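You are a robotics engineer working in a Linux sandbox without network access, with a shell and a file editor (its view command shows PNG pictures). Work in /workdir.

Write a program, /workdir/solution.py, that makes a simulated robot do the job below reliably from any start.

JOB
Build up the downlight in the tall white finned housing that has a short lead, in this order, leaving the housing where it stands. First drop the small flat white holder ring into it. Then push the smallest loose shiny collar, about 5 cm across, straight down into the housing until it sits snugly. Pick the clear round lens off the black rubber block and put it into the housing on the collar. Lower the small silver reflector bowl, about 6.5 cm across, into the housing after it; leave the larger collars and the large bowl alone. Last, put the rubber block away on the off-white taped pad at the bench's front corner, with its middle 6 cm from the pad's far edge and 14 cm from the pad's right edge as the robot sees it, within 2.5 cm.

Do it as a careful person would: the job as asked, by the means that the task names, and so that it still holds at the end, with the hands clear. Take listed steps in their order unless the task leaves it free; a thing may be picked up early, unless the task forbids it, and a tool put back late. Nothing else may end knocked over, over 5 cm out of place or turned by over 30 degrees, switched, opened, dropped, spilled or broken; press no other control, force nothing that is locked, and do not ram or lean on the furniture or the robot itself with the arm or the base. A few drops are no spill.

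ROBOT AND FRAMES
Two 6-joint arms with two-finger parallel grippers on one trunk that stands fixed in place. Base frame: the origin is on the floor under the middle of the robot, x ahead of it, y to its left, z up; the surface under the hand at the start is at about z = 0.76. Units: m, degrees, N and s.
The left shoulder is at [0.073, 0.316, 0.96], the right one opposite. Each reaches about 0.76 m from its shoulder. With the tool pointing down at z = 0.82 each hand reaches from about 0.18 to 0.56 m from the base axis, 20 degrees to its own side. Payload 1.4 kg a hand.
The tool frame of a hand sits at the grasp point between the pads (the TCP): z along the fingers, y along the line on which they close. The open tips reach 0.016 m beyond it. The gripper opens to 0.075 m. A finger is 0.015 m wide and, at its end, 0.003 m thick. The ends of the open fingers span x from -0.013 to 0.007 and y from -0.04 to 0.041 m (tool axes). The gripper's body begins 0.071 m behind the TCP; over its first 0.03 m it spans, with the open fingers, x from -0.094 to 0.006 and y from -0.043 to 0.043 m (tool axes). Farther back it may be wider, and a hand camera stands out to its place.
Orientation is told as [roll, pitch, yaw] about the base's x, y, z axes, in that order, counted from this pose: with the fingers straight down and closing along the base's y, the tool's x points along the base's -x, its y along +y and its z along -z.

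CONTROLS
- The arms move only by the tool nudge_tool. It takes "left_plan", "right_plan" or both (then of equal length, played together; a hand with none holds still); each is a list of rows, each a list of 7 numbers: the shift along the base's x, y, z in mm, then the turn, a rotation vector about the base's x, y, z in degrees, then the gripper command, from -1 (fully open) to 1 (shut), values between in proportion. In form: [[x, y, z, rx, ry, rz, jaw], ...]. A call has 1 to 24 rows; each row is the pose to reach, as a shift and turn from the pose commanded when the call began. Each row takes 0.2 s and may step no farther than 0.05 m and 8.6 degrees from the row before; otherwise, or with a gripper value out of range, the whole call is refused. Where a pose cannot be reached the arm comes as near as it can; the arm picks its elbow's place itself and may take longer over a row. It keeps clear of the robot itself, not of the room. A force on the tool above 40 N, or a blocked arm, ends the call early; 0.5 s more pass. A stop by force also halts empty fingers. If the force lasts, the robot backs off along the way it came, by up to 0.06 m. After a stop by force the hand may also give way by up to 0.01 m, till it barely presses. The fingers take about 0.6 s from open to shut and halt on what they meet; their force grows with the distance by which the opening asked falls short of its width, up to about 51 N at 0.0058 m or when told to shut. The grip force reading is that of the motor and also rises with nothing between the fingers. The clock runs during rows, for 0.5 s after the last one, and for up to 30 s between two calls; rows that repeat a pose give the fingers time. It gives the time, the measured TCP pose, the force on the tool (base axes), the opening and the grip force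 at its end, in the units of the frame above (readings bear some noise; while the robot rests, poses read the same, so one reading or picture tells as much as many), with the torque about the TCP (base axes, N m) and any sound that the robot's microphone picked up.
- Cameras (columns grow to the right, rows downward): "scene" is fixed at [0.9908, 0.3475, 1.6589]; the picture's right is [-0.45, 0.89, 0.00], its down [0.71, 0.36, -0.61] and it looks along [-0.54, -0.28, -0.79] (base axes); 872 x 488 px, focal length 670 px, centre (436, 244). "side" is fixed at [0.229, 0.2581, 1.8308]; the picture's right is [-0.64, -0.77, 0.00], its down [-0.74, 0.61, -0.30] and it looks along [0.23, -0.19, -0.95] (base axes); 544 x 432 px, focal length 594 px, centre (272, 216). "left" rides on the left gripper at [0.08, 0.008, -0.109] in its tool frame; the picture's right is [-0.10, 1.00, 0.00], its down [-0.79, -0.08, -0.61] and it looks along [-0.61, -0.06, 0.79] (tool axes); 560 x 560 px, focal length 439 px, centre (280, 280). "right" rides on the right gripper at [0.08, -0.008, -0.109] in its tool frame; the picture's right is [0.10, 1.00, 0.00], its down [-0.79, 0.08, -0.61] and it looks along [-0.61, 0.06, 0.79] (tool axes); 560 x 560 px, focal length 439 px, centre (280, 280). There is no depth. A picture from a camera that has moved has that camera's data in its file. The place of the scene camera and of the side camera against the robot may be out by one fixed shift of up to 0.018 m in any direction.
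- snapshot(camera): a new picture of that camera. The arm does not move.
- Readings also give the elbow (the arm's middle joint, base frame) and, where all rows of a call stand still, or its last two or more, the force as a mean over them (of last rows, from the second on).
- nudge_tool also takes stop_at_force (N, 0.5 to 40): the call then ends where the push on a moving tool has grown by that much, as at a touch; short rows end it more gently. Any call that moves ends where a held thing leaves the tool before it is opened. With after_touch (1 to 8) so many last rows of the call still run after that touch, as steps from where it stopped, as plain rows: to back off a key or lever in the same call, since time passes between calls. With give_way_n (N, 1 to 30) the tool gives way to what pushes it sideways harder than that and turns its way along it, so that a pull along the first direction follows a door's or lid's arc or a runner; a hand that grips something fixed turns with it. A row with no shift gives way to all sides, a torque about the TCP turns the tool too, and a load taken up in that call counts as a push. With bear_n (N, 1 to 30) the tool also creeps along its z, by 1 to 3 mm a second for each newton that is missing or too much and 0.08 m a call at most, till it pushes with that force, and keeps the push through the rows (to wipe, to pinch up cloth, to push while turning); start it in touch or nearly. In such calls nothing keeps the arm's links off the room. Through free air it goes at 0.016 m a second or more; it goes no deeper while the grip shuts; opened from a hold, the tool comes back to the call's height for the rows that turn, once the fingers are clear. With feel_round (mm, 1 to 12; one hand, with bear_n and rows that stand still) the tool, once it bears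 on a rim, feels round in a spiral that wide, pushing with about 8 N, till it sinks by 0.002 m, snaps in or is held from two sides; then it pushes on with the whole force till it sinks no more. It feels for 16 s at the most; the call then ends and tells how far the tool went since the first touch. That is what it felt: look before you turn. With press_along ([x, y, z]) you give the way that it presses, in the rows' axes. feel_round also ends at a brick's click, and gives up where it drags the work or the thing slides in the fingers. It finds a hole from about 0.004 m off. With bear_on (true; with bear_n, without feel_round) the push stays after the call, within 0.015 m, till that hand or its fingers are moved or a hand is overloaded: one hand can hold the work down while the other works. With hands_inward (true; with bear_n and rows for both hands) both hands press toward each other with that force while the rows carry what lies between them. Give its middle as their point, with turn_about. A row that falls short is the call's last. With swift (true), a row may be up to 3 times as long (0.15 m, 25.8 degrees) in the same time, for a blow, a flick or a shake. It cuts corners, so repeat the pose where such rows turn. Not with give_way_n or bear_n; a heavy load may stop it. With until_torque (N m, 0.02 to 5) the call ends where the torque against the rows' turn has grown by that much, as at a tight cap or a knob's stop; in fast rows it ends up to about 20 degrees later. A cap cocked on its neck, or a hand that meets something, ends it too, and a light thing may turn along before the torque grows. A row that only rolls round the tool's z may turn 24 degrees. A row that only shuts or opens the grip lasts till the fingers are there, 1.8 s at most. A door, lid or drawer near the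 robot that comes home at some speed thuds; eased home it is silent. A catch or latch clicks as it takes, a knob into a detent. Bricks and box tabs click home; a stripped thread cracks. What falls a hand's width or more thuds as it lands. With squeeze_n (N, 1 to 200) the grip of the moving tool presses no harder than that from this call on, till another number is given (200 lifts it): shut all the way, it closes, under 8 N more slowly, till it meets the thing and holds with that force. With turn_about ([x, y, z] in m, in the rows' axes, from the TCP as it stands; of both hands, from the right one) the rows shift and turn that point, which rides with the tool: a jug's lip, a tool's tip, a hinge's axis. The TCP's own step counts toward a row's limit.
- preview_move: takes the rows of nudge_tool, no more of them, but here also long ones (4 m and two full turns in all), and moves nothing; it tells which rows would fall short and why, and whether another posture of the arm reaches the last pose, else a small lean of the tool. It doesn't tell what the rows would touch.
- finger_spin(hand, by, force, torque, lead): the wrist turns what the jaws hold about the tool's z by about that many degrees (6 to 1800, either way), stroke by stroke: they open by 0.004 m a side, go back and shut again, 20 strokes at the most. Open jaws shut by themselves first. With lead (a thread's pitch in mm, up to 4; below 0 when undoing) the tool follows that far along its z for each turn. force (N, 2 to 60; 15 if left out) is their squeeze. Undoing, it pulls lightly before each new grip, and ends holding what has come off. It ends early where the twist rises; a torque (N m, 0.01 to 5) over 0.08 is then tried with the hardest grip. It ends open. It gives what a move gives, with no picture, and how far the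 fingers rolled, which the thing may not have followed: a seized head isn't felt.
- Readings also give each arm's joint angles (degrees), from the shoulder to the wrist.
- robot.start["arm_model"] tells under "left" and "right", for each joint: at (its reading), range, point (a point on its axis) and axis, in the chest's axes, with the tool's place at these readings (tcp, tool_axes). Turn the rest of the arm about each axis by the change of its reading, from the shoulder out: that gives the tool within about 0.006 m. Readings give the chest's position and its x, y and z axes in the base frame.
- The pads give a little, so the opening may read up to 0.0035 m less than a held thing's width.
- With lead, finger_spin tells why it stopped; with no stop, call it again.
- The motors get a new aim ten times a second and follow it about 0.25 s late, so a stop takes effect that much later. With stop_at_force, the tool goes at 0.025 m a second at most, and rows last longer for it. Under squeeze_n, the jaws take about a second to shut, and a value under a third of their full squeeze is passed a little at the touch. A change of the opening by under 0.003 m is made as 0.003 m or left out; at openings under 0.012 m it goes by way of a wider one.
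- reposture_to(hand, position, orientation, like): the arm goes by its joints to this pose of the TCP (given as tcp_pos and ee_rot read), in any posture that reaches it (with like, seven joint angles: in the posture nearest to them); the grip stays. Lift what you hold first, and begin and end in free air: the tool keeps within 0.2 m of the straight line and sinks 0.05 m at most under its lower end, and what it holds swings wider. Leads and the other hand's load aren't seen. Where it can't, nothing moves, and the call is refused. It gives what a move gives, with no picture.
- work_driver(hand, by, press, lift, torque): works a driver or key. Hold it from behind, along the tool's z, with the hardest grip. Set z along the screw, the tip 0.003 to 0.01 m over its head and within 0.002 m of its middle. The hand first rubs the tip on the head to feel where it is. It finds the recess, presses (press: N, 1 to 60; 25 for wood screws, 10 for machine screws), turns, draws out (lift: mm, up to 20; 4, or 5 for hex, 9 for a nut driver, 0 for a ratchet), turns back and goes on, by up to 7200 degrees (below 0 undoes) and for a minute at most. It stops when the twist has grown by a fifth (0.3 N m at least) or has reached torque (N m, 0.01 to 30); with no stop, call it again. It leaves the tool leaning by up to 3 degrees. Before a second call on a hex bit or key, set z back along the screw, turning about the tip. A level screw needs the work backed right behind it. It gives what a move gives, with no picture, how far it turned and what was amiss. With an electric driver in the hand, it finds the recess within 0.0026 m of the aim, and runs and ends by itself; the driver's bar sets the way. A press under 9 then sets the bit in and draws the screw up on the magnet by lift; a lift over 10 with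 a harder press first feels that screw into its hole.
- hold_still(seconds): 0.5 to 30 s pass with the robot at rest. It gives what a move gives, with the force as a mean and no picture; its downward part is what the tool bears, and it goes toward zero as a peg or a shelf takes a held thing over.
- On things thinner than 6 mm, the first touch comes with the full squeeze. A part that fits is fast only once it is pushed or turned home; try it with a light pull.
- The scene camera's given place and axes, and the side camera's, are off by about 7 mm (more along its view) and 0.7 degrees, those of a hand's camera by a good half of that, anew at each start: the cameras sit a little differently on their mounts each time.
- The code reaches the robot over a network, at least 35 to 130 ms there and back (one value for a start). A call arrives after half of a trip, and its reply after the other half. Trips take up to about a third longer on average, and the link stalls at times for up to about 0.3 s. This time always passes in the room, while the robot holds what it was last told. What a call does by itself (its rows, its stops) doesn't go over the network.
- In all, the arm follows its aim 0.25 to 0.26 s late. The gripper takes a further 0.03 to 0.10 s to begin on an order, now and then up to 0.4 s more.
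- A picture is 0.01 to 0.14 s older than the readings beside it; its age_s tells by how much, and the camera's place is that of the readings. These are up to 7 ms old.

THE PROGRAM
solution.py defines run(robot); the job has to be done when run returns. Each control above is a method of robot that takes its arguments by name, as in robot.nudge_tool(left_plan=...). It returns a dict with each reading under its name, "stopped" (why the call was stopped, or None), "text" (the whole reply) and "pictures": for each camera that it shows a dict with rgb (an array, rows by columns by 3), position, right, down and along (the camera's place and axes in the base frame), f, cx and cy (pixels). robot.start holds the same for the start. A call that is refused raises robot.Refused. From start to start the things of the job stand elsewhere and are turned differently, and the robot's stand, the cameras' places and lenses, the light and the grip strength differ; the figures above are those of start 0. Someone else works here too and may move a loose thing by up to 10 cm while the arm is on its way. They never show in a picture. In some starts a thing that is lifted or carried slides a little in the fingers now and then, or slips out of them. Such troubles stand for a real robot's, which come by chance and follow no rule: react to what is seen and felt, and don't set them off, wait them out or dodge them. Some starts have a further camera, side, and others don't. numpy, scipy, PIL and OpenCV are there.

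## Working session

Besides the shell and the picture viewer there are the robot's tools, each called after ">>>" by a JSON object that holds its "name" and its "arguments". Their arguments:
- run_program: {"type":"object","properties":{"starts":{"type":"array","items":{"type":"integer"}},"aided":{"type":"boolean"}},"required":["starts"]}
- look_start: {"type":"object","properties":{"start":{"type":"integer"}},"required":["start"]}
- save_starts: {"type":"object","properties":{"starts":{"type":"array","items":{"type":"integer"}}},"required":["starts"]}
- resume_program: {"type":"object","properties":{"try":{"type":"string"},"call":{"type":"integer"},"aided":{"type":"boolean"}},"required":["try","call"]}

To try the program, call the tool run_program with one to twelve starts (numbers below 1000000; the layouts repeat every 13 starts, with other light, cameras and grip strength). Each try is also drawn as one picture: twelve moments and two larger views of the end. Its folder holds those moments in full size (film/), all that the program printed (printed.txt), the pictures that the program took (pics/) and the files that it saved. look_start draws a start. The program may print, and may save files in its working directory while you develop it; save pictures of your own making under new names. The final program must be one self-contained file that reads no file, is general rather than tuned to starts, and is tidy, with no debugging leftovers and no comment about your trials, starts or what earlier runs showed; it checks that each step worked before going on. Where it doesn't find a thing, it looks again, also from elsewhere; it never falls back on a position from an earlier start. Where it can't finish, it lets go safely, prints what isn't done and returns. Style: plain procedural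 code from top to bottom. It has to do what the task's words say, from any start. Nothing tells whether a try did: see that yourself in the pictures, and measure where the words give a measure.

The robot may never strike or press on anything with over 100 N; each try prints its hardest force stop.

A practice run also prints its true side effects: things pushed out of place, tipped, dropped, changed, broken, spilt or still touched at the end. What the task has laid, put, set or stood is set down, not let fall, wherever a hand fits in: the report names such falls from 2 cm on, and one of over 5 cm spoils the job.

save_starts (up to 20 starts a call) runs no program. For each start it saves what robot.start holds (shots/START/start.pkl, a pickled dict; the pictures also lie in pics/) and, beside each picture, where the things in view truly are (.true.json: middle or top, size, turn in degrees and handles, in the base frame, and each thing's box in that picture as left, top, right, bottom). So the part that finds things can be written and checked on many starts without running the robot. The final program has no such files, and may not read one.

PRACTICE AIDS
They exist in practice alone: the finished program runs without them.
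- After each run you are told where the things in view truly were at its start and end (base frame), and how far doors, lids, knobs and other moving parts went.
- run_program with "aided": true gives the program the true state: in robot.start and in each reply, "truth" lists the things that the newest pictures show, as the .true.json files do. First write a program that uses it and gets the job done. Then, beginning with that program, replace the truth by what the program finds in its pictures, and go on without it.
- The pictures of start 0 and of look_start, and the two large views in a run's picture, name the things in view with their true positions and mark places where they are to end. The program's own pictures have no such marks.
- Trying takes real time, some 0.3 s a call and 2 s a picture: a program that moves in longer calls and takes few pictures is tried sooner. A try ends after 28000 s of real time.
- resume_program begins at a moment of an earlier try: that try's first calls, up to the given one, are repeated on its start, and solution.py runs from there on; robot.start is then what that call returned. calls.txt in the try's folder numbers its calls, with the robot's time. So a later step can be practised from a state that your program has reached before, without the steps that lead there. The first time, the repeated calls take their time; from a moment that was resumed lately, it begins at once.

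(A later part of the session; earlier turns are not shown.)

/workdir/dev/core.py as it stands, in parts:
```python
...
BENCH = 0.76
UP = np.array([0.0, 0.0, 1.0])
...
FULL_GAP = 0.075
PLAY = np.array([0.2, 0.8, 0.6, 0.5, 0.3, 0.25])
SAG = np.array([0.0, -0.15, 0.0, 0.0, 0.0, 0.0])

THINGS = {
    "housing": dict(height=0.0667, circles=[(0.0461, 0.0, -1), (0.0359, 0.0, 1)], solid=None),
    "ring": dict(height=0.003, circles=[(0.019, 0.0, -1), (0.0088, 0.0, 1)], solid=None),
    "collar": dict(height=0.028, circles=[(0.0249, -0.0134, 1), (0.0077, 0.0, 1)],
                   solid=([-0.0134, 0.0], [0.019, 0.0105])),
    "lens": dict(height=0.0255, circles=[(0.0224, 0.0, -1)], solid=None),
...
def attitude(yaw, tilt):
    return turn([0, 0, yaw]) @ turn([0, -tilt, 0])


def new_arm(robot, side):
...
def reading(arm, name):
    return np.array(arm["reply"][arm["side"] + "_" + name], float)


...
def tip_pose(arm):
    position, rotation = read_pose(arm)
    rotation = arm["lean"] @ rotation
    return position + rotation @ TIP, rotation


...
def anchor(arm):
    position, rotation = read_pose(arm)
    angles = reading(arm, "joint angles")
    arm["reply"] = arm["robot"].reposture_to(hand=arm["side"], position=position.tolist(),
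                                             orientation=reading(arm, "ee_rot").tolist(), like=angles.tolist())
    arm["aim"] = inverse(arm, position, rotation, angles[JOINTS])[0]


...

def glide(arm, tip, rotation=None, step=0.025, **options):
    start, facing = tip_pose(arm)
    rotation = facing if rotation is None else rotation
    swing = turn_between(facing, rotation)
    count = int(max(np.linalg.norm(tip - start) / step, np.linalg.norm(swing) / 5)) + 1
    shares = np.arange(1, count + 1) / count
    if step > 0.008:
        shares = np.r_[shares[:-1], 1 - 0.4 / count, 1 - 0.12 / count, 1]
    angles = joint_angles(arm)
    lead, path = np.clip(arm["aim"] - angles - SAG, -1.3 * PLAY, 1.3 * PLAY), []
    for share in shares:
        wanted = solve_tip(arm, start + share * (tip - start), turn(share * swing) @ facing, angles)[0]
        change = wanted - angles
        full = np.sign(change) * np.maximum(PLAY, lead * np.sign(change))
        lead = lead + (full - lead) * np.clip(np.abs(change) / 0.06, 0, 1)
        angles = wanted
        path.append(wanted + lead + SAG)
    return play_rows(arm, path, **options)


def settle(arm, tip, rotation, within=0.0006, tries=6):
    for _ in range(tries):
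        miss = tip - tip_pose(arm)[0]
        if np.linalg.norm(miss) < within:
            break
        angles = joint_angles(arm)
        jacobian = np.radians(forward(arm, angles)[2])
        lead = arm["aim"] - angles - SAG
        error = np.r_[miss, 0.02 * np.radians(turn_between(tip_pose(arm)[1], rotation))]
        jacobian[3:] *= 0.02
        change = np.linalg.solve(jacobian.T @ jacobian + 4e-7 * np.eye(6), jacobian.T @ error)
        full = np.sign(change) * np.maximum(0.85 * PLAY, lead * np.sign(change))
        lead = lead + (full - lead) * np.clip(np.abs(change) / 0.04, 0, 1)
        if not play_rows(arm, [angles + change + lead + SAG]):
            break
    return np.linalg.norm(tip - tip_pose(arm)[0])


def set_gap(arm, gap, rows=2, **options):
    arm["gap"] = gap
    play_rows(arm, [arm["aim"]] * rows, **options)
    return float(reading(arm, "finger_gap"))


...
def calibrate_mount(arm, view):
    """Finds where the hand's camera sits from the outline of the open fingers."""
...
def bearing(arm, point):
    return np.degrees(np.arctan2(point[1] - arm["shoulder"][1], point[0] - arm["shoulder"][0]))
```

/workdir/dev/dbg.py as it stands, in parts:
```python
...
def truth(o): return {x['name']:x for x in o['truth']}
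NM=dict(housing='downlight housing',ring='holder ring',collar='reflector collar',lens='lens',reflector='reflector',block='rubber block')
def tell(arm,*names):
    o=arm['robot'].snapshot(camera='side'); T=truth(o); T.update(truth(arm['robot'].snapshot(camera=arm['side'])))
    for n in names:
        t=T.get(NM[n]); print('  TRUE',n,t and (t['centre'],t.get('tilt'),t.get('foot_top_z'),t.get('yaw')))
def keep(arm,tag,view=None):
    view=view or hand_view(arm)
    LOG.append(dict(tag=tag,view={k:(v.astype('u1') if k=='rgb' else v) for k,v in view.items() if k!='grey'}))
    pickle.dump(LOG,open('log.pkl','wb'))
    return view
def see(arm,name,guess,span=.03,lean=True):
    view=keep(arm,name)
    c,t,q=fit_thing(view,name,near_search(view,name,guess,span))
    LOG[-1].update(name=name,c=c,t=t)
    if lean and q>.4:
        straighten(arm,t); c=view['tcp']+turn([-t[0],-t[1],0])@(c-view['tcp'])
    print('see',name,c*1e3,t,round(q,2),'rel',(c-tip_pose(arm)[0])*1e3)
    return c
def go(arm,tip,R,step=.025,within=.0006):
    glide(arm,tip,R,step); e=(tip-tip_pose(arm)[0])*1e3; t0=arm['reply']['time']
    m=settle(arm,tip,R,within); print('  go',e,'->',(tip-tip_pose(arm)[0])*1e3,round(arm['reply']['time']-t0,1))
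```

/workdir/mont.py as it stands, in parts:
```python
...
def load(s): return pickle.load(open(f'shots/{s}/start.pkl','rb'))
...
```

>>> {"name": "run_program", "arguments": {"starts": [11,8]}}

```text
start 11: the program ran to its end; ended at 165 s after 67 calls; force stops 0; side effects: none; picture: runs/009_start11/film.png
truly, at the start (base frame, m): holder ring middle [0.493, 0.3, 0.762], turned -178.0 degrees; downlight housing middle [0.543, 0.145, 0.794], turned 35.0 degrees; reflector collar middle [0.36, 0.04, 0.774], turned -90.0 degrees; first housing mouth top [0.543, 0.145, 0.775], turned 43.0 degrees; lens middle [0.34, 0.14, 0.785], turned -90.0 degrees; reflector middle [0.38, 0.24, 0.776], turned -90.0 degrees; rubber block middle [0.34, 0.14, 0.772], turned -90.0 degrees; taped work pad top [0.334, -0.182, 0.762], turned -90.0 degrees; right driver bit middle [0.325, -0.305, 0.917], turned to -0.0 degrees (shut 0.0, open 360.0); tape roll middle [0.449, -0.368, 0.786], turned -90.0 degrees; right torque collar middle [0.325, -0.305, 0.971], turned to 60.0 degrees (shut 0.0, open 200.0); right start lever middle [0.338, -0.326, 1.057], turned to -0.0 degrees (shut 0.0, open 4.0); LED test bulb middle [0.367, -0.501, 0.69], turned 0.0 degrees; rail light plug middle [0.504, -0.511, 0.701], turned 180.0 degrees; electric screwdriver middle [0.326, -0.305, 1.085], turned -60.0 degrees; tissue paper middle [0.264, -0.215, 0.762], its own corners [[0.224, -0.196, 0.762], [0.245, -0.255, 0.762], [0.303, -0.233, 0.762], [0.282, -0.175, 0.762]], 100% lying open
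truly, at the end (base frame, m): holder ring middle [0.493, 0.3, 0.762], turned -178.0 degrees; downlight housing middle [0.543, 0.145, 0.794], turned 35.0 degrees; reflector collar middle [0.36, 0.04, 0.774], turned -90.0 degrees; first housing mouth top [0.543, 0.145, 0.775], turned 43.0 degrees; lens middle [0.34, 0.14, 0.785], turned -90.0 degrees; reflector middle [0.38, 0.24, 0.776], turned -90.0 degrees; rubber block middle [0.34, 0.14, 0.772], turned -90.0 degrees; taped work pad top [0.334, -0.182, 0.762], turned -90.0 degrees; right driver bit middle [0.325, -0.305, 0.917], turned to -0.0 degrees (shut 0.0, open 360.0); tape roll middle [0.449, -0.368, 0.786], turned -90.0 degrees; right torque collar middle [0.325, -0.305, 0.971], turned to 60.0 degrees (shut 0.0, open 200.0); downlight lead middle [0.569, 0.103, 0.764]; lead connector middle [0.575, 0.064, 0.763], turned 5.0 degrees; right start lever middle [0.338, -0.326, 1.057], turned to -0.0 degrees (shut 0.0, open 4.0); LED test bulb middle [0.367, -0.501, 0.69], turned 0.0 degrees; rail light plug middle [0.504, -0.511, 0.701], turned 180.0 degrees
truly, parts that move: right driver bit turns from 0 (shut) to 360 (open) degrees: -0 at the start, -0 to -0 on the way, -0 at the end; right torque collar turns from 0 (shut) to 200 (open) degrees: 60 at the start, 60 to 60 on the way, 60 at the end; right start lever turns from 0 (shut) to 4 (open) degrees: -0 at the start, -0 to -0 on the way, -0 at the end

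start 8: the program ran to its end; ended at 164 s after 67 calls; force stops 0; side effects: none; picture: runs/009_start8/film.png
truly, at the start (base frame, m): holder ring middle [0.593, 0.202, 0.762], turned 20.0 degrees; downlight housing middle [0.572, 0.058, 0.794], turned 121.0 degrees; reflector collar middle [0.41, -0.01, 0.774], turned -90.0 degrees; first housing mouth top [0.572, 0.058, 0.775], turned 129.0 degrees; lens middle [0.39, 0.09, 0.785], turned -90.0 degrees; reflector middle [0.43, 0.19, 0.776], turned -90.0 degrees; rubber block middle [0.39, 0.09, 0.772], turned -90.0 degrees; taped work pad top [0.384, -0.232, 0.762], turned -90.0 degrees; right torque collar middle [0.375, -0.355, 0.971], turned to 60.0 degrees (shut 0.0, open 200.0); electric screwdriver middle [0.376, -0.355, 1.085], turned -60.0 degrees; right driver bit middle [0.375, -0.355, 0.917], turned to -0.0 degrees (shut 0.0, open 360.0); tissue paper middle [0.314, -0.265, 0.762], its own corners [[0.274, -0.246, 0.762], [0.295, -0.305, 0.762], [0.353, -0.283, 0.762], [0.332, -0.225, 0.762]], 100% lying open; right start lever middle [0.388, -0.376, 1.057], turned to -0.0 degrees (shut 0.0, open 4.0); tissue paper middle [0.36, 0.306, 0.762], its own corners [[0.351, 0.303, 0.764], [0.356, 0.297, 0.76], [0.369, 0.309, 0.76], [0.363, 0.315, 0.76]], 100% lying open; large reflector collar middle [0.418, 0.652, 0.78], turned -22.0 degrees; small downlight housing middle [0.541, -0.219, 0.783], turned -90.0 degrees
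truly, at the end (base frame, m): holder ring middle [0.593, 0.202, 0.762], turned 20.0 degrees; downlight housing middle [0.572, 0.058, 0.794], turned 121.0 degrees; reflector collar middle [0.41, -0.01, 0.774], turned -90.0 degrees; first housing mouth top [0.572, 0.058, 0.775], turned 129.0 degrees; lens middle [0.39, 0.09, 0.785], turned -90.0 degrees; reflector middle [0.43, 0.19, 0.776], turned -90.0 degrees; rubber block middle [0.39, 0.09, 0.772], turned -90.0 degrees; taped work pad top [0.384, -0.232, 0.762], turned -90.0 degrees; downlight lead middle [0.616, 0.081, 0.764]; lead connector middle [0.655, 0.084, 0.763], turned 91.0 degrees; right torque collar middle [0.375, -0.355, 0.971], turned to 60.0 degrees (shut 0.0, open 200.0); tissue paper middle [0.36, 0.306, 0.762], its own corners [[0.351, 0.303, 0.764], [0.356, 0.297, 0.76], [0.369, 0.309, 0.76], [0.363, 0.315, 0.76]], 100% lying open; electric screwdriver middle [0.376, -0.355, 1.085], turned -60.0 degrees; right driver bit middle [0.375, -0.355, 0.917], turned to -0.0 degrees (shut 0.0, open 360.0); tissue paper middle [0.314, -0.265, 0.762], its own corners [[0.274, -0.246, 0.762], [0.295, -0.305, 0.762], [0.353, -0.283, 0.762], [0.332, -0.225, 0.762]], 100% lying open; screw bag middle [0.672, -0.111, 0.784]
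truly, parts that move: right torque collar turns from 0 (shut) to 200 (open) degrees: 60 at the start, 60 to 60 on the way, 60 at the end; right driver bit turns from 0 (shut) to 360 (open) degrees: -0 at the start, -0 to -0 on the way, -0 at the end; right start lever turns from 0 (shut) to 4 (open) degrees: -0 at the start, -0 to -0 on the way, -0 at the end
```

```bash
cd /workdir; python3 -c "
import pickle,numpy as np
np.set_printoptions(precision=2,suppress=True,linewidth=200)
for s in (11,8):
    O=pickle.load(open(f'runs/009_start{s}/out.pkl','rb'))
    for r in (.33,.45,.57):
        for sg in (1,-1):
            o=[x for x in O if x[0]=='ramp' and x[1]==r and x[2]==sg]
            print(s,r,sg,np.mean([x[3] for x in o],0),np.mean([x[4][1] for x in o],0))
        for k in ((2.0,12,1),(2.0,20,1),(1.4,10,2)):
            o=[x for x in O if x[0]=='dith' and x[1]==r and x[2]==k]
            print('    ',k,np.mean([x[3] for x in o],0),'sd',np.std([x[3] for x in o],0),np.mean([x[4] for x in o],0),np.std([x[4] for x in o],0))
"
```

```text
11 0.33 1 [ 0.17  0.37 -0.4   0.3   0.3   0.35] [ 0.3   0.37 -0.43  0.39  0.54  0.38]
11 0.33 -1 [-0.08 -0.59  0.39 -0.54 -0.25 -0.11] [-0.21 -0.53  0.21 -0.4  -0.53 -0.33]
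     (2.0, 12, 1) [ 0.04  0.06 -0.33  0.05  0.07  0.03] sd [0.06 0.08 0.14 0.03 0.01 0.07] [ 1.61 -0.4   1.38] [0.53 0.48 0.46]
     (2.0, 20, 1) [-0.06  0.03 -0.32  0.06  0.04 -0.04] sd [0.06 0.02 0.06 0.12 0.06 0.1 ] [1.62 0.16 1.41] [0.14 0.31 0.28]
     (1.4, 10, 2) [ 0.02 -0.06 -0.24  0.16  0.07  0.04] sd [0.08 0.09 0.06 0.03 0.07 0.12] [ 0.79 -0.1   1.38] [0.32 0.29 0.31]
11 0.45 1 [ 0.23  0.87 -0.97  0.79  0.6   0.29] [ 0.24  0.62 -0.4   0.28  0.42  0.28]
11 0.45 -1 [-0.24 -0.92  0.33 -0.27 -0.49 -0.43] [-0.3  -1.09  0.57 -0.53 -0.54 -0.51]
     (2.0, 12, 1) [-0.03  0.01 -0.39  0.22 -0.01 -0.13] sd [0.03 0.05 0.08 0.07 0.11 0.05] [1.23 0.05 1.75] [0.21 0.1  0.77]
     (2.0, 20, 1) [-0.02 -0.11 -0.12  0.13 -0.09 -0.14] sd [0.01 0.02 0.12 0.06 0.06 0.03] [ 0.25 -0.07  1.3 ] [0.73 0.13 0.58]
     (1.4, 10, 2) [-0.08 -0.13 -0.14  0.16 -0.1  -0.12] sd [0.06 0.07 0.23 0.26 0.05 0.01] [0.33 0.37 1.54] [0.27 0.29 1.39]
11 0.57 1 [ 0.05  0.96 -0.93  0.69  0.28  0.1 ] [ 0.13  0.85 -0.84  0.44  0.34  0.11]
11 0.57 -1 [-0.36 -0.76 -0.14 -0.23 -0.61 -0.48] [-0.33 -0.98 -0.03 -0.12 -0.51 -0.36]
     (2.0, 12, 1) [-0.09  0.16 -0.38  0.25 -0.11 -0.05] sd [0.01 0.21 0.47 0.23 0.11 0.05] [0.54 0.46 0.39] [0.78 0.43 0.85]
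     (2.0, 20, 1) [-0.07  0.1  -0.28  0.15 -0.14 -0.07] sd [0.03 0.08 0.2  0.14 0.12 0.11] [0.53 0.21 0.5 ] [0.63 0.31 1.13]
     (1.4, 10, 2) [-0.04  0.12 -0.38  0.13 -0.08 -0.07] sd [0.01 0.09 0.16 0.24 0.12 0.04] [0.97 0.05 0.96] [0.48 0.5  1.3 ]
8 0.33 1 [ 0.3   0.5  -0.66  0.61  0.5   0.49] [ 0.31  0.46 -0.5   0.4   0.49  0.34]
8 0.33 -1 [-0.25 -0.65  0.39 -0.45 -0.52 -0.25] [-0.26 -0.47  0.03 -0.09 -0.41 -0.25]
     (2.0, 12, 1) [ 0.03 -0.02 -0.05  0.06  0.06  0.03] sd [0.05 0.07 0.04 0.1  0.11 0.13] [ 0.08 -0.04  0.31] [0.3  0.1  0.38]
     (2.0, 20, 1) [ 0.   -0.09 -0.18  0.13  0.07  0.08] sd [0.1  0.04 0.04 0.09 0.12 0.07] [0.61 0.03 1.26] [0.28 0.56 0.18]
     (1.4, 10, 2) [ 0.01 -0.03 -0.26  0.18  0.03  0.03] sd [0.03 0.13 0.13 0.11 0.08 0.06] [ 0.76 -0.15  1.31] [0.2  0.26 0.29]
8 0.45 1 [ 0.27  0.64 -0.67  0.44  0.6   0.24] [ 0.21  0.64 -0.59  0.45  0.39  0.08]
8 0.45 -1 [-0.21 -0.64  0.12 -0.25 -0.47 -0.35] [-0.31 -0.75  0.2  -0.3  -0.44 -0.34]
     (2.0, 12, 1) [-0.06 -0.02 -0.21  0.08 -0.08 -0.13] sd [0.01 0.06 0.09 0.03 0.06 0.17] [0.87 0.14 1.15] [0.49 0.11 0.8 ]
     (2.0, 20, 1) [-0.07  0.01 -0.15 -0.01  0.03  0.01] sd [0.06 0.15 0.38 0.16 0.07 0.01] [0.97 0.4  0.73] [1.31 0.39 0.87]
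     (1.4, 10, 2) [-0.06  0.05 -0.35  0.11  0.   -0.15] sd [0.05 0.1  0.11 0.11 0.1  0.05] [1.46 0.29 1.39] [0.49 0.78 0.87]
8 0.57 1 [ 0.11  1.2  -1.06  0.84  0.46  0.05] [ 0.22  1.05 -1.    0.77  0.45  0.18]
8 0.57 -1 [-0.28 -0.73 -0.1  -0.37 -0.56 -0.55] [-0.31 -0.86 -0.05 -0.34 -0.57 -0.5 ]
     (2.0, 12, 1) [-0.07  0.16 -0.4   0.17  0.05 -0.06] sd [0.08 0.06 0.18 0.17 0.12 0.04] [1.   0.73 0.61] [0.41 0.58 0.79]
     (2.0, 20, 1) [-0.01  0.13 -0.6   0.31  0.05  0.01] sd [0.04 0.08 0.25 0.17 0.1  0.13] [ 1.17 -0.02  1.82] [0.32 0.31 1.22]
     (1.4, 10, 2) [-0.03  0.12 -0.39  0.18 -0.05 -0.01] sd [0.07 0.3  0.5  0.34 0.08 0.05] [ 0.75 -0.01  0.89] [0.69 0.84 1.52]
```

```bash
cd /workdir; python3 - <<'E'
s=open('dev/core.py').read()
s=s.replace('''PLAY = np.array([0.2, 0.8, 0.6, 0.5, 0.3, 0.25])
SAG = np.array([0.0, -0.15, 0.0, 0.0, 0.0, 0.0])
''','''SAG = np.array([0.0, 0.0, -0.25, 0.1, 0.0, 0.0])
''')
s=s.replace('''def glide(''','''def play_of(arm, tip):
    return np.array([0.24, 1.6 * np.hypot(*(tip - arm["shoulder"])[:2]), 0.42, 0.42, 0.42, 0.3])


def glide(''')
s=s.replace('''    lead, path = np.clip(arm["aim"] - angles - SAG, -1.3 * PLAY, 1.3 * PLAY), []''','''    play = play_of(arm, tip)
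    lead, path = np.clip(arm["aim"] - angles - SAG, -1.4 * play, 1.4 * play), []''')
s=s.replace("np.maximum(PLAY, lead * np.sign(change))","np.maximum(play, lead * np.sign(change))")
s=s.replace("np.maximum(0.85 * PLAY, lead","np.maximum(0.7 * play_of(arm, tip), lead")
s=s.replace("within=0.0006, tries=6","within=0.0008, tries=8")
open('dev/core.py','w').write(s)
s=open('dev/dbg.py').read()
s=s.replace("within=.0006","within=.0008")
open('dev/dbg.py','w').write(s)
E
cat > dev/e8.py <<'E'
def run(robot):
    arm=new_arm(robot,'left'); T=truth(robot.start)
    P={n:np.r_[T[NM[n]]['centre'][:2],BENCH+THINGS[n]['height']] for n in THINGS}
    anchor(arm); tau=25
    def RR(n): return attitude(bearing(arm,P[n]),tau)
    def above(n,h=.9): glide(arm,np.r_[P[n][:2],h],RR(n),step=.035)
    above('housing',.87)
    print(calibrate_mount(arm,keep(arm,'cal')),arm['mount']*1e3)
    H=see(arm,'housing',P['housing'])
    for n,depth,gap0,gap1,sq in (('ring',.004,.05,0,12),('collar',.005,.04,0,8),('collar',.009,.04,0,8),('collar',.009,0,.011,30),('collar',.019,.066,0,12)):
        print('=====',n,depth,gap0,gap1)
        above(n,.87); go(arm,P[n]+.035*UP,RR(n),within=.003)
        c=see(arm,n,P[n]); set_gap(arm,gap0)
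        go(arm,c+.012*UP,RR(n)); c=see(arm,n,c,.008)
        go(arm,c+.004*UP,RR(n),step=.004)
        go(arm,c-depth*UP,RR(n),step=.004,within=.01)
        keep(arm,n+' down')
        print('gap',set_gap(arm,gap1,rows=6,squeeze_n=sq),reading(arm,'gripper_force'),(tip_pose(arm)[0]-c)*1e3)
        keep(arm,n+' grip')
        glide(arm,tip_pose(arm)[0]+.02*UP,step=.005)
        print('gap',reading(arm,'finger_gap'),reading(arm,'gripper_force')); tell(arm,n)
        held=see(arm,n,tip_pose(arm)[0]+depth*UP,.006,lean=False)
        glide(arm,tip_pose(arm)[0]-.02*UP,step=.005)
        set_gap(arm,gap0,rows=4); glide(arm,tip_pose(arm)[0]+.04*UP,step=.01); tell(arm,n)
E
cat dev/core.py dev/dbg.py dev/e8.py > solution.py
```

```text
(no output)
```

>>> {"name": "run_program", "arguments": {"starts": [1], "aided": true}}

```text
start 1: the program crashed; ended at 69 s after 74 calls; force stops 0; side effects: none; picture: runs/010_start1/film.png
truly, at the start (base frame, m): holder ring middle [0.569, 0.35, 0.762], turned 107.0 degrees; downlight housing middle [0.547, 0.088, 0.794], turned -76.0 degrees; reflector collar middle [0.36, 0.04, 0.774], turned -90.0 degrees; first housing mouth top [0.547, 0.088, 0.775], turned -68.0 degrees; lens middle [0.34, 0.14, 0.785], turned -90.0 degrees; reflector middle [0.38, 0.24, 0.776], turned -90.0 degrees; rubber block middle [0.34, 0.14, 0.772], turned -90.0 degrees; taped work pad top [0.334, -0.182, 0.762], turned -90.0 degrees; right torque collar middle [0.325, -0.305, 0.971], turned to 60.0 degrees (shut 0.0, open 200.0); electric screwdriver middle [0.326, -0.305, 1.085], turned -60.0 degrees; right driver bit middle [0.324, -0.305, 0.917], turned to -0.0 degrees (shut 0.0, open 360.0); right start lever middle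 [0.338, -0.326, 1.057], turned to -0.0 degrees (shut 0.0, open 4.0); tissue paper middle [0.264, -0.215, 0.762], its own corners [[0.224, -0.196, 0.762], [0.245, -0.255, 0.762], [0.303, -0.233, 0.762], [0.282, -0.175, 0.762]], 100% lying open; tissue paper middle [0.31, 0.356, 0.762], its own corners [[0.301, 0.353, 0.764], [0.306, 0.347, 0.76], [0.319, 0.358, 0.76], [0.313, 0.365, 0.76]], 100% lying open; small downlight housing middle [0.491, -0.169, 0.783], turned -90.0 degrees; large reflector collar middle [0.368, 0.702, 0.78], turned -22.0 degrees
truly, at the end (base frame, m): holder ring middle [0.57, 0.351, 0.762], turned 105.0 degrees; downlight housing middle [0.547, 0.088, 0.794], turned -76.0 degrees; reflector collar middle [0.361, 0.041, 0.774], turned -91.0 degrees; first housing mouth top [0.547, 0.088, 0.775], turned -68.0 degrees; lens middle [0.34, 0.14, 0.785], turned -90.0 degrees; reflector middle [0.38, 0.24, 0.776], turned -90.0 degrees; rubber block middle [0.34, 0.14, 0.772], turned -90.0 degrees; taped work pad top [0.334, -0.182, 0.762], turned -90.0 degrees; lead connector middle [0.46, 0.086, 0.763], turned -106.0 degrees; downlight lead middle [0.498, 0.078, 0.764]; screw middle [0.528, -0.069, 0.762], turned 98.0 degrees; screw middle [0.525, -0.072, 0.763], turned -80.0 degrees; screw middle [0.533, -0.072, 0.762], turned 97.0 degrees; screw middle [0.54, -0.065, 0.762], turned 105.0 degrees; screw middle [0.538, -0.07, 0.764], turned -65.0 degrees; screw middle [0.528, -0.087, 0.762], turned -64.0 degrees
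truly, parts that move: right torque collar turns from 0 (shut) to 200 (open) degrees: 60 at the start, 60 to 60 on the way, 60 at the end; right driver bit turns from 0 (shut) to 360 (open) degrees: -0 at the start, -0 to -0 on the way, -0 at the end; right start lever turns from 0 (shut) to 4 (open) degrees: -0 at the start, -0 to -0 on the way, -0 at the end
1.6  0.9 -0.9]
see housing [546.   85.  829.4] [-0.4 -1. ] 0.96 rel [  0.5  -3.2 -38.8]
===== ring 0.004 0.05 0
  go [-1.3 -0.8 -0.9] -> [-1.3 -0.8 -0.9] 0.0
see ring [567.8 350.9 765.4] [ 0.9 -0. ] 1.0 rel [ -2.5   0.4 -33.5]
  go [-0.6  0.2 -0.7] -> [-2.7 -2.1 -3. ] 6.3
see ring [567.9 351.9 765.7] [-0.1 -0.2] 0.99 rel [ -2.5  -1.1 -14.7]
  go [-1.9  1.4 -1. ] -> [ 0.2 -0.1  0. ] 3.4
  go [-0.7  0.9 -1.5] -> [-0.7  0.9 -1.5] 0.0
gap 0.0372 7.8 [ 0.6 -0.4 -3.6]
gap 0.0372 8.5
  TRUE ring ([0.568, 0.351, 0.779], 0, [0.778, 0.781], 105.0)
see ring [566.6 352.6 784.6] [0.  0.6] 0.98 rel [-1.   0.1  3.7]
  TRUE ring ([0.57, 0.351, 0.762], 0, [0.76, 0.763], 105.0)
===== collar 0.005 0.04 0
  go [-2.5 -2.7 -1. ] -> [-0.  -0.8  0.6] 0.8
see collar [357.2  36.9 790.5] [-1.3  0.3] 0.92 rel [ -2.9  -4.3 -31.9]
  go [-2.2 -2.5 -0.3] -> [-0.4  0.1 -0.1] 5.6
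see collar [357.4  36.5 790.9] [0.  0.2] 0.95 rel [ -0.3  -0.3 -11.8]
  go [-3.7 -0.9 -2.6] -> [ 0.2 -0.8  0.7] 6.3
  go [-2.7 -0.9 -2. ] -> [-2.7 -0.9 -2. ] 0.0
gap 0.0188 9.0 [ 5.  -0.5 -2.4]
STOP stopped in row 3 (left hand): the held thing left the tool; the commanded pose is now the measured one
gap 0.0 0.0
  TRUE collar ([0.361, 0.041, 0.774], 0, [0.76, 0.788], -91.0)
see collar [343.9  48.2 808.2] [1.2 4. ] 0.28 rel [-18.7   9.6   9.9]
  TRUE collar ([0.361, 0.041, 0.774], 0, [0.76, 0.788], -91.0)
===== collar 0.009 0.04 0
Traceback (most recent call last):
  File "solution.py", line 397, in run
    above(n,.87); go(arm,P[n]+.035*UP,RR(n),within=.003)
                  ~~^^^^^^^^^^^^^^^^^^^^^^^^^^^^^^^^^^^^
  File "solution.py", line 384, in go
    glide(arm,tip,R,step); e=(tip-tip_pose(arm)[0])*1e3; t0=arm['reply']['time']
    ~~~~~^^^^^^^^^^^^^^^^
  File "solution.py", line 157, in glide
    return play_rows(arm, path, **options)
  File "solution.py", line 126, in play_rows
    arm["reply"] = arm["robot"].nudge_tool(**{arm["side"] + "_plan": rows}, **options)
                   ~~~~~~~~~~~~~~~~~~~~~~~^^^^^^^^^^^^^^^^^^^^^^^^^^^^^^^^^^^^^^^^^^^^
Refused: row 1 steps farther than a row can; nothing moved
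```

```bash
cd /workdir; ls; ls dev runs; cat dev/core.py
```

```text
dev
mont.py
pics
runs
shots
solution.py
start0
tab.py
dev:
an4.py
an4b.py
an4c.py
ba.py
base.py
core.py
dbg.py
e1.py
e2.py
e3.py
e4.py
e5.py
e6.py
e7.py
e8.py
fing.py
kin.py
meas.py
rect.py
rz.py
show.py
tips.py
view.py

runs:
002_start1
003_start1
004_start3
005_start8
006_start11
007_start11
008_start11
009_start11
009_start8
010_start1
import cv2
import numpy as np
from scipy.ndimage import map_coordinates
from scipy.optimize import least_squares
from scipy.spatial.transform import Rotation

BENCH = 0.76
UP = np.array([0.0, 0.0, 1.0])
TOOL_DOWN = np.diag([-1.0, 1.0, -1.0])
JOINTS = [0, 1, 3, 4, 5, 6]
TIP = np.array([-0.005, 0.0, -0.016])
FULL_GAP = 0.075
SAG = np.array([0.0, 0.0, -0.25, 0.1, 0.0, 0.0])

THINGS = {
    "housing": dict(height=0.0667, circles=[(0.0461, 0.0, -1), (0.0359, 0.0, 1)], solid=None),
    "ring": dict(height=0.003, circles=[(0.019, 0.0, -1), (0.0088, 0.0, 1)], solid=None),
    "collar": dict(height=0.028, circles=[(0.0249, -0.0134, 1), (0.0077, 0.0, 1)],
                   solid=([-0.0134, 0.0], [0.019, 0.0105])),
    "lens": dict(height=0.0255, circles=[(0.0224, 0.0, -1)], solid=None),
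    "reflector": dict(height=0.025, circles=[(0.0345, -0.0221, -1), (0.0213, 0.0, 1)],
                      solid=([-0.022, -0.01, 0.0], [0.0318, 0.029, 0.024])),
}


def turn(vector):
    return Rotation.from_rotvec(vector, degrees=True).as_matrix()


def turn_between(a, b):
    return Rotation.from_matrix(b @ a.T).as_rotvec(degrees=True)


def attitude(yaw, tilt):
    return turn([0, 0, yaw]) @ turn([0, -tilt, 0])


def new_arm(robot, side):
    arm = dict(robot=robot, side=side, model=robot.start["arm_model"][side], reply=robot.start,
               chest=np.array(robot.start["chest position"]), lean=np.eye(3), mount=np.zeros(3),
               gap=FULL_GAP, aim=None)
    arm["shoulder"] = arm["chest"] + arm["model"]["point"][0]
    view, (position, rotation) = as_view(robot.start["pictures"][side]), read_pose(arm)
    arm["camera"] = view["axes"] @ (position - view["position"]), view["axes"] @ rotation
    return arm


def reading(arm, name):
    return np.array(arm["reply"][arm["side"] + "_" + name], float)


def read_pose(arm):
    return reading(arm, "tcp_pos"), Rotation.from_euler("xyz", reading(arm, "ee_rot"), degrees=True).as_matrix()


def tip_pose(arm):
    position, rotation = read_pose(arm)
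    rotation = arm["lean"] @ rotation
    return position + rotation @ TIP, rotation


def forward(arm, angles):
    model = arm["model"]
    rotation, shift, axes, points = np.eye(3), arm["chest"].copy(), [], []
    for angle, j in zip(angles, JOINTS):
        axis = np.array(model["axis"][j]) / np.linalg.norm(model["axis"][j])
        point = np.array(model["point"][j])
        axes.append(rotation @ axis)
        points.append(rotation @ point + shift)
        rotation = rotation @ cv2.Rodrigues(axis * np.radians(angle - model["at"][j]))[0]
        shift = points[-1] - rotation @ point
    position = rotation @ model["tcp"] + shift
    jacobian = np.vstack([np.cross(axes, position - np.array(points)).T, np.array(axes).T])
    return position, rotation @ np.array(model["tool_axes"]).T @ TOOL_DOWN, jacobian


def inverse(arm, position, rotation, angles):
    angles = np.array(angles, float)
    limits = np.array(arm["model"]["range"])[JOINTS] + [1.5, -1.5]
    limits[2, 0] = 22.0
    for _ in range(40):
        at, facing, jacobian = forward(arm, angles)
        error = np.r_[position - at, 0.2 * np.radians(turn_between(facing, rotation))]
        if np.linalg.norm(error) < 1e-5:
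            break
        jacobian[3:] *= 0.2
        step = np.degrees(np.linalg.solve(jacobian.T @ jacobian + 1e-6 * np.eye(6), jacobian.T @ error))
        angles = np.clip(angles + step * min(1.0, 12 / np.abs(step).max()), *limits.T)
    return angles, np.linalg.norm(error)


def joint_angles(arm):
    rounded = reading(arm, "joint angles")[JOINTS]
    at, facing, jacobian = forward(arm, rounded)
    position, rotation = read_pose(arm)
    error = np.r_[(position - at) / 1e-4, np.radians(turn_between(facing, rotation)) / 6e-4]
    jacobian = np.radians(jacobian) / np.repeat([1e-4, 6e-4], 3)[:, None]
    return rounded + np.linalg.solve(jacobian.T @ jacobian + np.eye(6) / 0.04 ** 2, jacobian.T @ error)


def solve_tip(arm, tip, rotation, angles):
    return inverse(arm, tip - rotation @ TIP, arm["lean"].T @ rotation, angles)


def jaw_value(gap):
    return float(np.clip(1 - 2 * gap / FULL_GAP, -1, 1))


def anchor(arm):
    position, rotation = read_pose(arm)
    angles = reading(arm, "joint angles")
    arm["reply"] = arm["robot"].reposture_to(hand=arm["side"], position=position.tolist(),
                                             orientation=reading(arm, "ee_rot").tolist(), like=angles.tolist())
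    arm["aim"] = inverse(arm, position, rotation, angles[JOINTS])[0]


def play_rows(arm, path, **options):
    """Sends joint-space waypoints as rows. Returns False when the call was stopped."""
    while len(path):
        origin, facing, _ = forward(arm, arm["aim"])
        rows = []
        for angles in path[:24]:
            position, rotation, _ = forward(arm, angles)
            rows.append([*map(float, (position - origin) * 1000), *map(float, turn_between(facing, rotation)),
                         jaw_value(arm["gap"])])
        arm["reply"] = arm["robot"].nudge_tool(**{arm["side"] + "_plan": rows}, **options)
        if arm["reply"]["stopped"]:
            print("STOP", arm["reply"]["stopped"])
            arm["aim"] = joint_angles(arm)
            return False
        arm["aim"], path = path[len(rows) - 1], path[24:]
    return True


def play_of(arm, tip):
    return np.array([0.24, 1.6 * np.hypot(*(tip - arm["shoulder"])[:2]), 0.42, 0.42, 0.42, 0.3])


def glide(arm, tip, rotation=None, step=0.025, **options):
    start, facing = tip_pose(arm)
    rotation = facing if rotation is None else rotation
    swing = turn_between(facing, rotation)
    count = int(max(np.linalg.norm(tip - start) / step, np.linalg.norm(swing) / 5)) + 1
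    shares = np.arange(1, count + 1) / count
    if step > 0.008:
        shares = np.r_[shares[:-1], 1 - 0.4 / count, 1 - 0.12 / count, 1]
    angles = joint_angles(arm)
    play = play_of(arm, tip)
    lead, path = np.clip(arm["aim"] - angles - SAG, -1.4 * play, 1.4 * play), []
    for share in shares:
        wanted = solve_tip(arm, start + share * (tip - start), turn(share * swing) @ facing, angles)[0]
        change = wanted - angles
        full = np.sign(change) * np.maximum(play, lead * np.sign(change))
        lead = lead + (full - lead) * np.clip(np.abs(change) / 0.06, 0, 1)
        angles = wanted
        path.append(wanted + lead + SAG)
    return play_rows(arm, path, **options)


def settle(arm, tip, rotation, within=0.0008, tries=8):
    for _ in range(tries):
        miss = tip - tip_pose(arm)[0]
        if np.linalg.norm(miss) < within:
            break
        angles = joint_angles(arm)
        jacobian = np.radians(forward(arm, angles)[2])
        lead = arm["aim"] - angles - SAG
        error = np.r_[miss, 0.02 * np.radians(turn_between(tip_pose(arm)[1], rotation))]
        jacobian[3:] *= 0.02
        change = np.linalg.solve(jacobian.T @ jacobian + 4e-7 * np.eye(6), jacobian.T @ error)
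        full = np.sign(change) * np.maximum(0.7 * play_of(arm, tip), lead * np.sign(change))
        lead = lead + (full - lead) * np.clip(np.abs(change) / 0.04, 0, 1)
        if not play_rows(arm, [angles + change + lead + SAG]):
            break
    return np.linalg.norm(tip - tip_pose(arm)[0])


def set_gap(arm, gap, rows=2, **options):
    arm["gap"] = gap
    play_rows(arm, [arm["aim"]] * rows, **options)
    return float(reading(arm, "finger_gap"))


def project(view, points):
    local = (points - view["position"]) @ view["axes"].T
    return view["centre"] + view["f"] * local[..., :2] / np.maximum(local[..., 2:], 1e-3)


def as_view(picture):
    rgb = np.asarray(picture["rgb"], np.float32)
    return dict(rgb=rgb, grey=cv2.GaussianBlur(rgb.mean(2), (0, 0), 0.8), f=picture["f"],
                centre=np.array([picture["cx"], picture["cy"]]) - 0.5, position=np.array(picture["position"], float),
                axes=np.array([picture["right"], picture["down"], picture["along"]], float),
                free=np.ones(rgb.shape[:2], np.uint8))


def cover(view, points, margin=5):
    hull = cv2.convexHull(np.clip(project(view, points), -3000, 3000).astype(np.int32))
    cv2.fillConvexPoly(view["free"], hull, 0)
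    cv2.polylines(view["free"], [hull], True, 0, 2 * margin)


FINGER = [(0.016, 0.001, 0.0025), (-0.006, -0.021, 0.007), (-0.024, -0.039, 0.015), (-0.052, -0.075, 0.029)]


def hand_view(arm):
    view = as_view(arm["robot"].snapshot(camera=arm["side"])["pictures"][arm["side"]])
    position, rotation = view["position"] + view["axes"].T @ arm["camera"][0], view["axes"].T @ arm["camera"][1]
    tool = arm["lean"] @ rotation @ TOOL_DOWN
    view["position"] = position + arm["lean"] @ (view["position"] - position) + tool @ arm["mount"]
    view["axes"] = view["axes"] @ arm["lean"].T
    view.update(tcp=position, tool=tool, half=float(reading(arm, "finger_gap")) / 2)
    for side in (-1, 1):
        for pair in zip(FINGER, FINGER[1:]):
            corners = [(x, side * (view["half"] + y), z) for z, back, thick in pair for x in (back, 0.007)
                       for y in (0, thick)]
            cover(view, position + np.array(corners) @ tool.T)
    body = [(x, y, z) for x in (-0.094, 0.007) for y in (-0.07, 0.07) for z in (-0.052, -0.1)]
    cover(view, position + np.array(body) @ tool.T)
    return view


def sample(image, pixels):
    return map_coordinates(image, [pixels[..., 1], pixels[..., 0]], order=1, mode="constant")


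def normals(view, points, tangents, outward):
    pixels = project(view, points)
    along = project(view, points + 1e-4 * tangents) - pixels
    across = np.stack([along[:, 1], -along[:, 0]], 1) / np.linalg.norm(along, axis=1)[:, None]
    side = np.sum(across * (project(view, points + 1e-4 * outward) - pixels), 1)
    return pixels, across * np.sign(side)[:, None]


def nearest_edges(view, pixels, across, polarity, reach):
    """Looks along each normal for the step in brightness nearest to the expected place."""
    offsets = np.arange(-reach - 0.75, reach + 0.8, 0.25)
    profile = sample(view["grey"], pixels[:, None] + offsets[:, None] * across[:, None])
    slope = (profile[:, 4:] - profile[:, :-4]) * polarity[:, None]
    offsets = offsets[2:-2]
    best = np.argmax((np.sqrt(np.maximum(slope, 0)) * np.exp(-0.5 * (offsets / reach) ** 2))[:, 1:-1], 1) + 1
    before, peak, after = (slope[np.arange(len(best)), best + k] for k in (-1, 0, 1))
    fine = np.clip(0.5 * (before - after) / np.minimum(before - 2 * peak + after, -1e-6), -2, 2)
    return pixels + (offsets[best] + 0.25 * fine)[:, None] * across, peak


def fit_edges(view, model, guess, spread, reaches):
    """Fits the parameters of model(parameters) -> points, tangents, outward, polarity, seen to the picture."""
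    values = np.array(guess, float)
    for reach in reaches:
        points, tangents, outward, polarity, seen = model(values)
        pixels, across = normals(view, points, tangents, outward)
        seen = seen & (sample(view["free"], pixels) > 0)
        edges, strength = nearest_edges(view, pixels, across, polarity, reach)
        weight = seen * np.clip(strength / 6 - 0.2, 0, 1)

        def misses(v):
            return np.sum((project(view, model(v, True)) - edges) * across, 1)

        scale = max(0.35, reach / 5)
        for _ in range(4):
            miss = misses(values)
            slopes = np.array([misses(values + 0.01 * d) - miss for d in np.diag(spread)]).T / 0.01
            robust = weight / (1 + (miss / scale) ** 2) / (3 * scale) ** 2
            step = np.linalg.solve(slopes.T @ (slopes * robust[:, None]) + np.eye(len(values)),
                                   -slopes.T @ (robust * miss) - (values - guess) / spread)
            values = values + step * spread
    good = seen & (strength > 3) & (np.abs(misses(values)) < 1.0)
    return values, good.sum() / max(seen.sum(), 0.3 * len(seen))


def calibrate_mount(arm, view):
    """Finds where the hand's camera sits from the outline of the open fingers."""
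    outline = []
    for side in (-1, 1):
        corners = np.array([(-0.019, 0, -0.004), (0.001, 0, 0.016), (0.007, 0, 0.016), (0.007, 0.0025, 0.016),
                            (0.007, 0.0066, -0.004)])
        corners = (corners + [0, view["half"], 0]) * [1, side, 1]
        for a, b, out, count in zip(corners, corners[1:], [(0, -side, 0), (0, -side, 0), (0, 0, 1), (0, side, 0)],
                                    (14, 3, 3, 14)):
            outline += [(a + (b - a) * (k + 0.5) / count, b - a, out) for k in range(count)]
    points, tangents, outward = (np.array(column) @ view["tool"].T for column in zip(*outline))
    tangents /= np.linalg.norm(tangents, axis=1)[:, None]
    ones = np.ones(len(points))

    def model(shift, bare=False):
        moved = view["tcp"] + points - view["tool"] @ shift
        return moved if bare else (moved, tangents, outward, ones, ones > 0)

    view = dict(view, free=np.ones_like(view["free"]))
    across = normals(view, *model(np.zeros(3))[:3])[1]
    grid = np.mgrid[-12:12.1:1, -12:12.1:1, -12:12.1:3].reshape(3, -1).T * 1e-3 @ view["axes"]
    pixels = project(view, view["tcp"] + points - grid[:, None])
    inside, outside = sample(view["grey"], pixels - 2.5 * across), sample(view["grey"], pixels + 2.5 * across)
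    score = np.clip((outside - inside) / (outside + inside + 1), -0.15, 0.15).mean(1)
    shift, quality = fit_edges(view, model, view["tool"].T @ grid[np.argmax(score)], np.full(3, 0.01), (4, 3, 2))
    if quality > 0.6:
        arm["mount"] = arm["mount"] + shift
    return quality


def ring_of(count):
    angles = np.arange(count) * 2 * np.pi / count
    return np.stack([np.cos(angles), np.sin(angles), 0 * angles], 1)


def fit_thing(view, name, centre, tilt=(0, 0), spread=(0.02, 3.0), reaches=(8, 6, 4, 3, 2, 2)):
    """Fits the circles of a round thing. Returns the middle of its top, its tilt and the share of edge found."""
    thing, spokes = THINGS[name], ring_of(72)
    local = np.vstack([radius * spokes + height * UP for radius, height, _ in thing["circles"]])
    outward = np.vstack([spokes] * len(thing["circles"]))
    polarity = np.repeat([c[2] for c in thing["circles"]], len(spokes))

    def model(values, bare=False):
        rotation = cv2.Rodrigues(np.radians([values[3], values[4], 0]))[0]
        points = values[:3] + local @ rotation.T
        if bare:
            return points
        seen = np.ones(len(local), bool)
        if thing["solid"]:
            rays = (view["position"] - points) @ rotation
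            for height, radius in zip(*thing["solid"]):
                passing = local + rays * ((height - local[:, 2]) / rays[:, 2])[:, None]
                seen &= (height <= local[:, 2]) | (np.hypot(*passing.T[:2]) > radius + 0.001)
        return points, np.cross(UP, outward) @ rotation.T, outward @ rotation.T, polarity, seen

    values, quality = fit_edges(view, model, np.r_[centre, tilt], np.repeat(spread, (3, 2)), reaches)
    return values[:3], values[3:], quality


def top_view(view, image, low, size, height, cell):
    x, y = np.mgrid[:size[0], :size[1]] * cell
    pixels = project(view, np.stack([x + low[0], y + low[1], np.full(x.shape, height)], -1)).astype(np.float32)
    return cv2.remap(image, pixels[..., 0], pixels[..., 1], cv2.INTER_LINEAR)


def near_search(view, name, centre, span=0.03):
    """Best match of the thing's circles round a guess, in the picture's plane and in depth."""
    thing, spokes = THINGS[name], ring_of(32)
    local = np.vstack([radius * spokes + height * UP for radius, height, _ in thing["circles"]])
    outward = np.vstack([spokes] * len(thing["circles"]))
    polarity = np.repeat([c[2] for c in thing["circles"]], len(spokes))
    across = normals(view, centre + local, np.cross(UP, outward), outward)[1]
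    ray = (centre - view["position"]) / np.linalg.norm(centre - view["position"])
    side = np.arange(-span, span + 1e-6, 0.0012)
    grid = np.stack(np.meshgrid(side, side, np.arange(-2, 3) * 0.008), -1).reshape(-1, 3) @ np.vstack([view["axes"][:2], ray])
    pixels = project(view, centre + local + grid[:, None])
    step = 0.0012 * view["f"] / np.linalg.norm(centre - view["position"]) * across
    inside, outside = sample(view["grey"], pixels - step), sample(view["grey"], pixels + step)
    score = (np.clip((outside - inside) * polarity / (outside + inside + 1), -0.12, 0.12)
             * sample(view["free"], pixels)).mean(1)
    return centre + grid[np.argmax(score)]


def straighten(arm, tilt):
    arm["lean"] = turn([-tilt[0], -tilt[1], 0]) @ arm["lean"]


def bearing(arm, point):
    return np.degrees(np.arctan2(point[1] - arm["shoulder"][1], point[0] - arm["shoulder"][0]))
```

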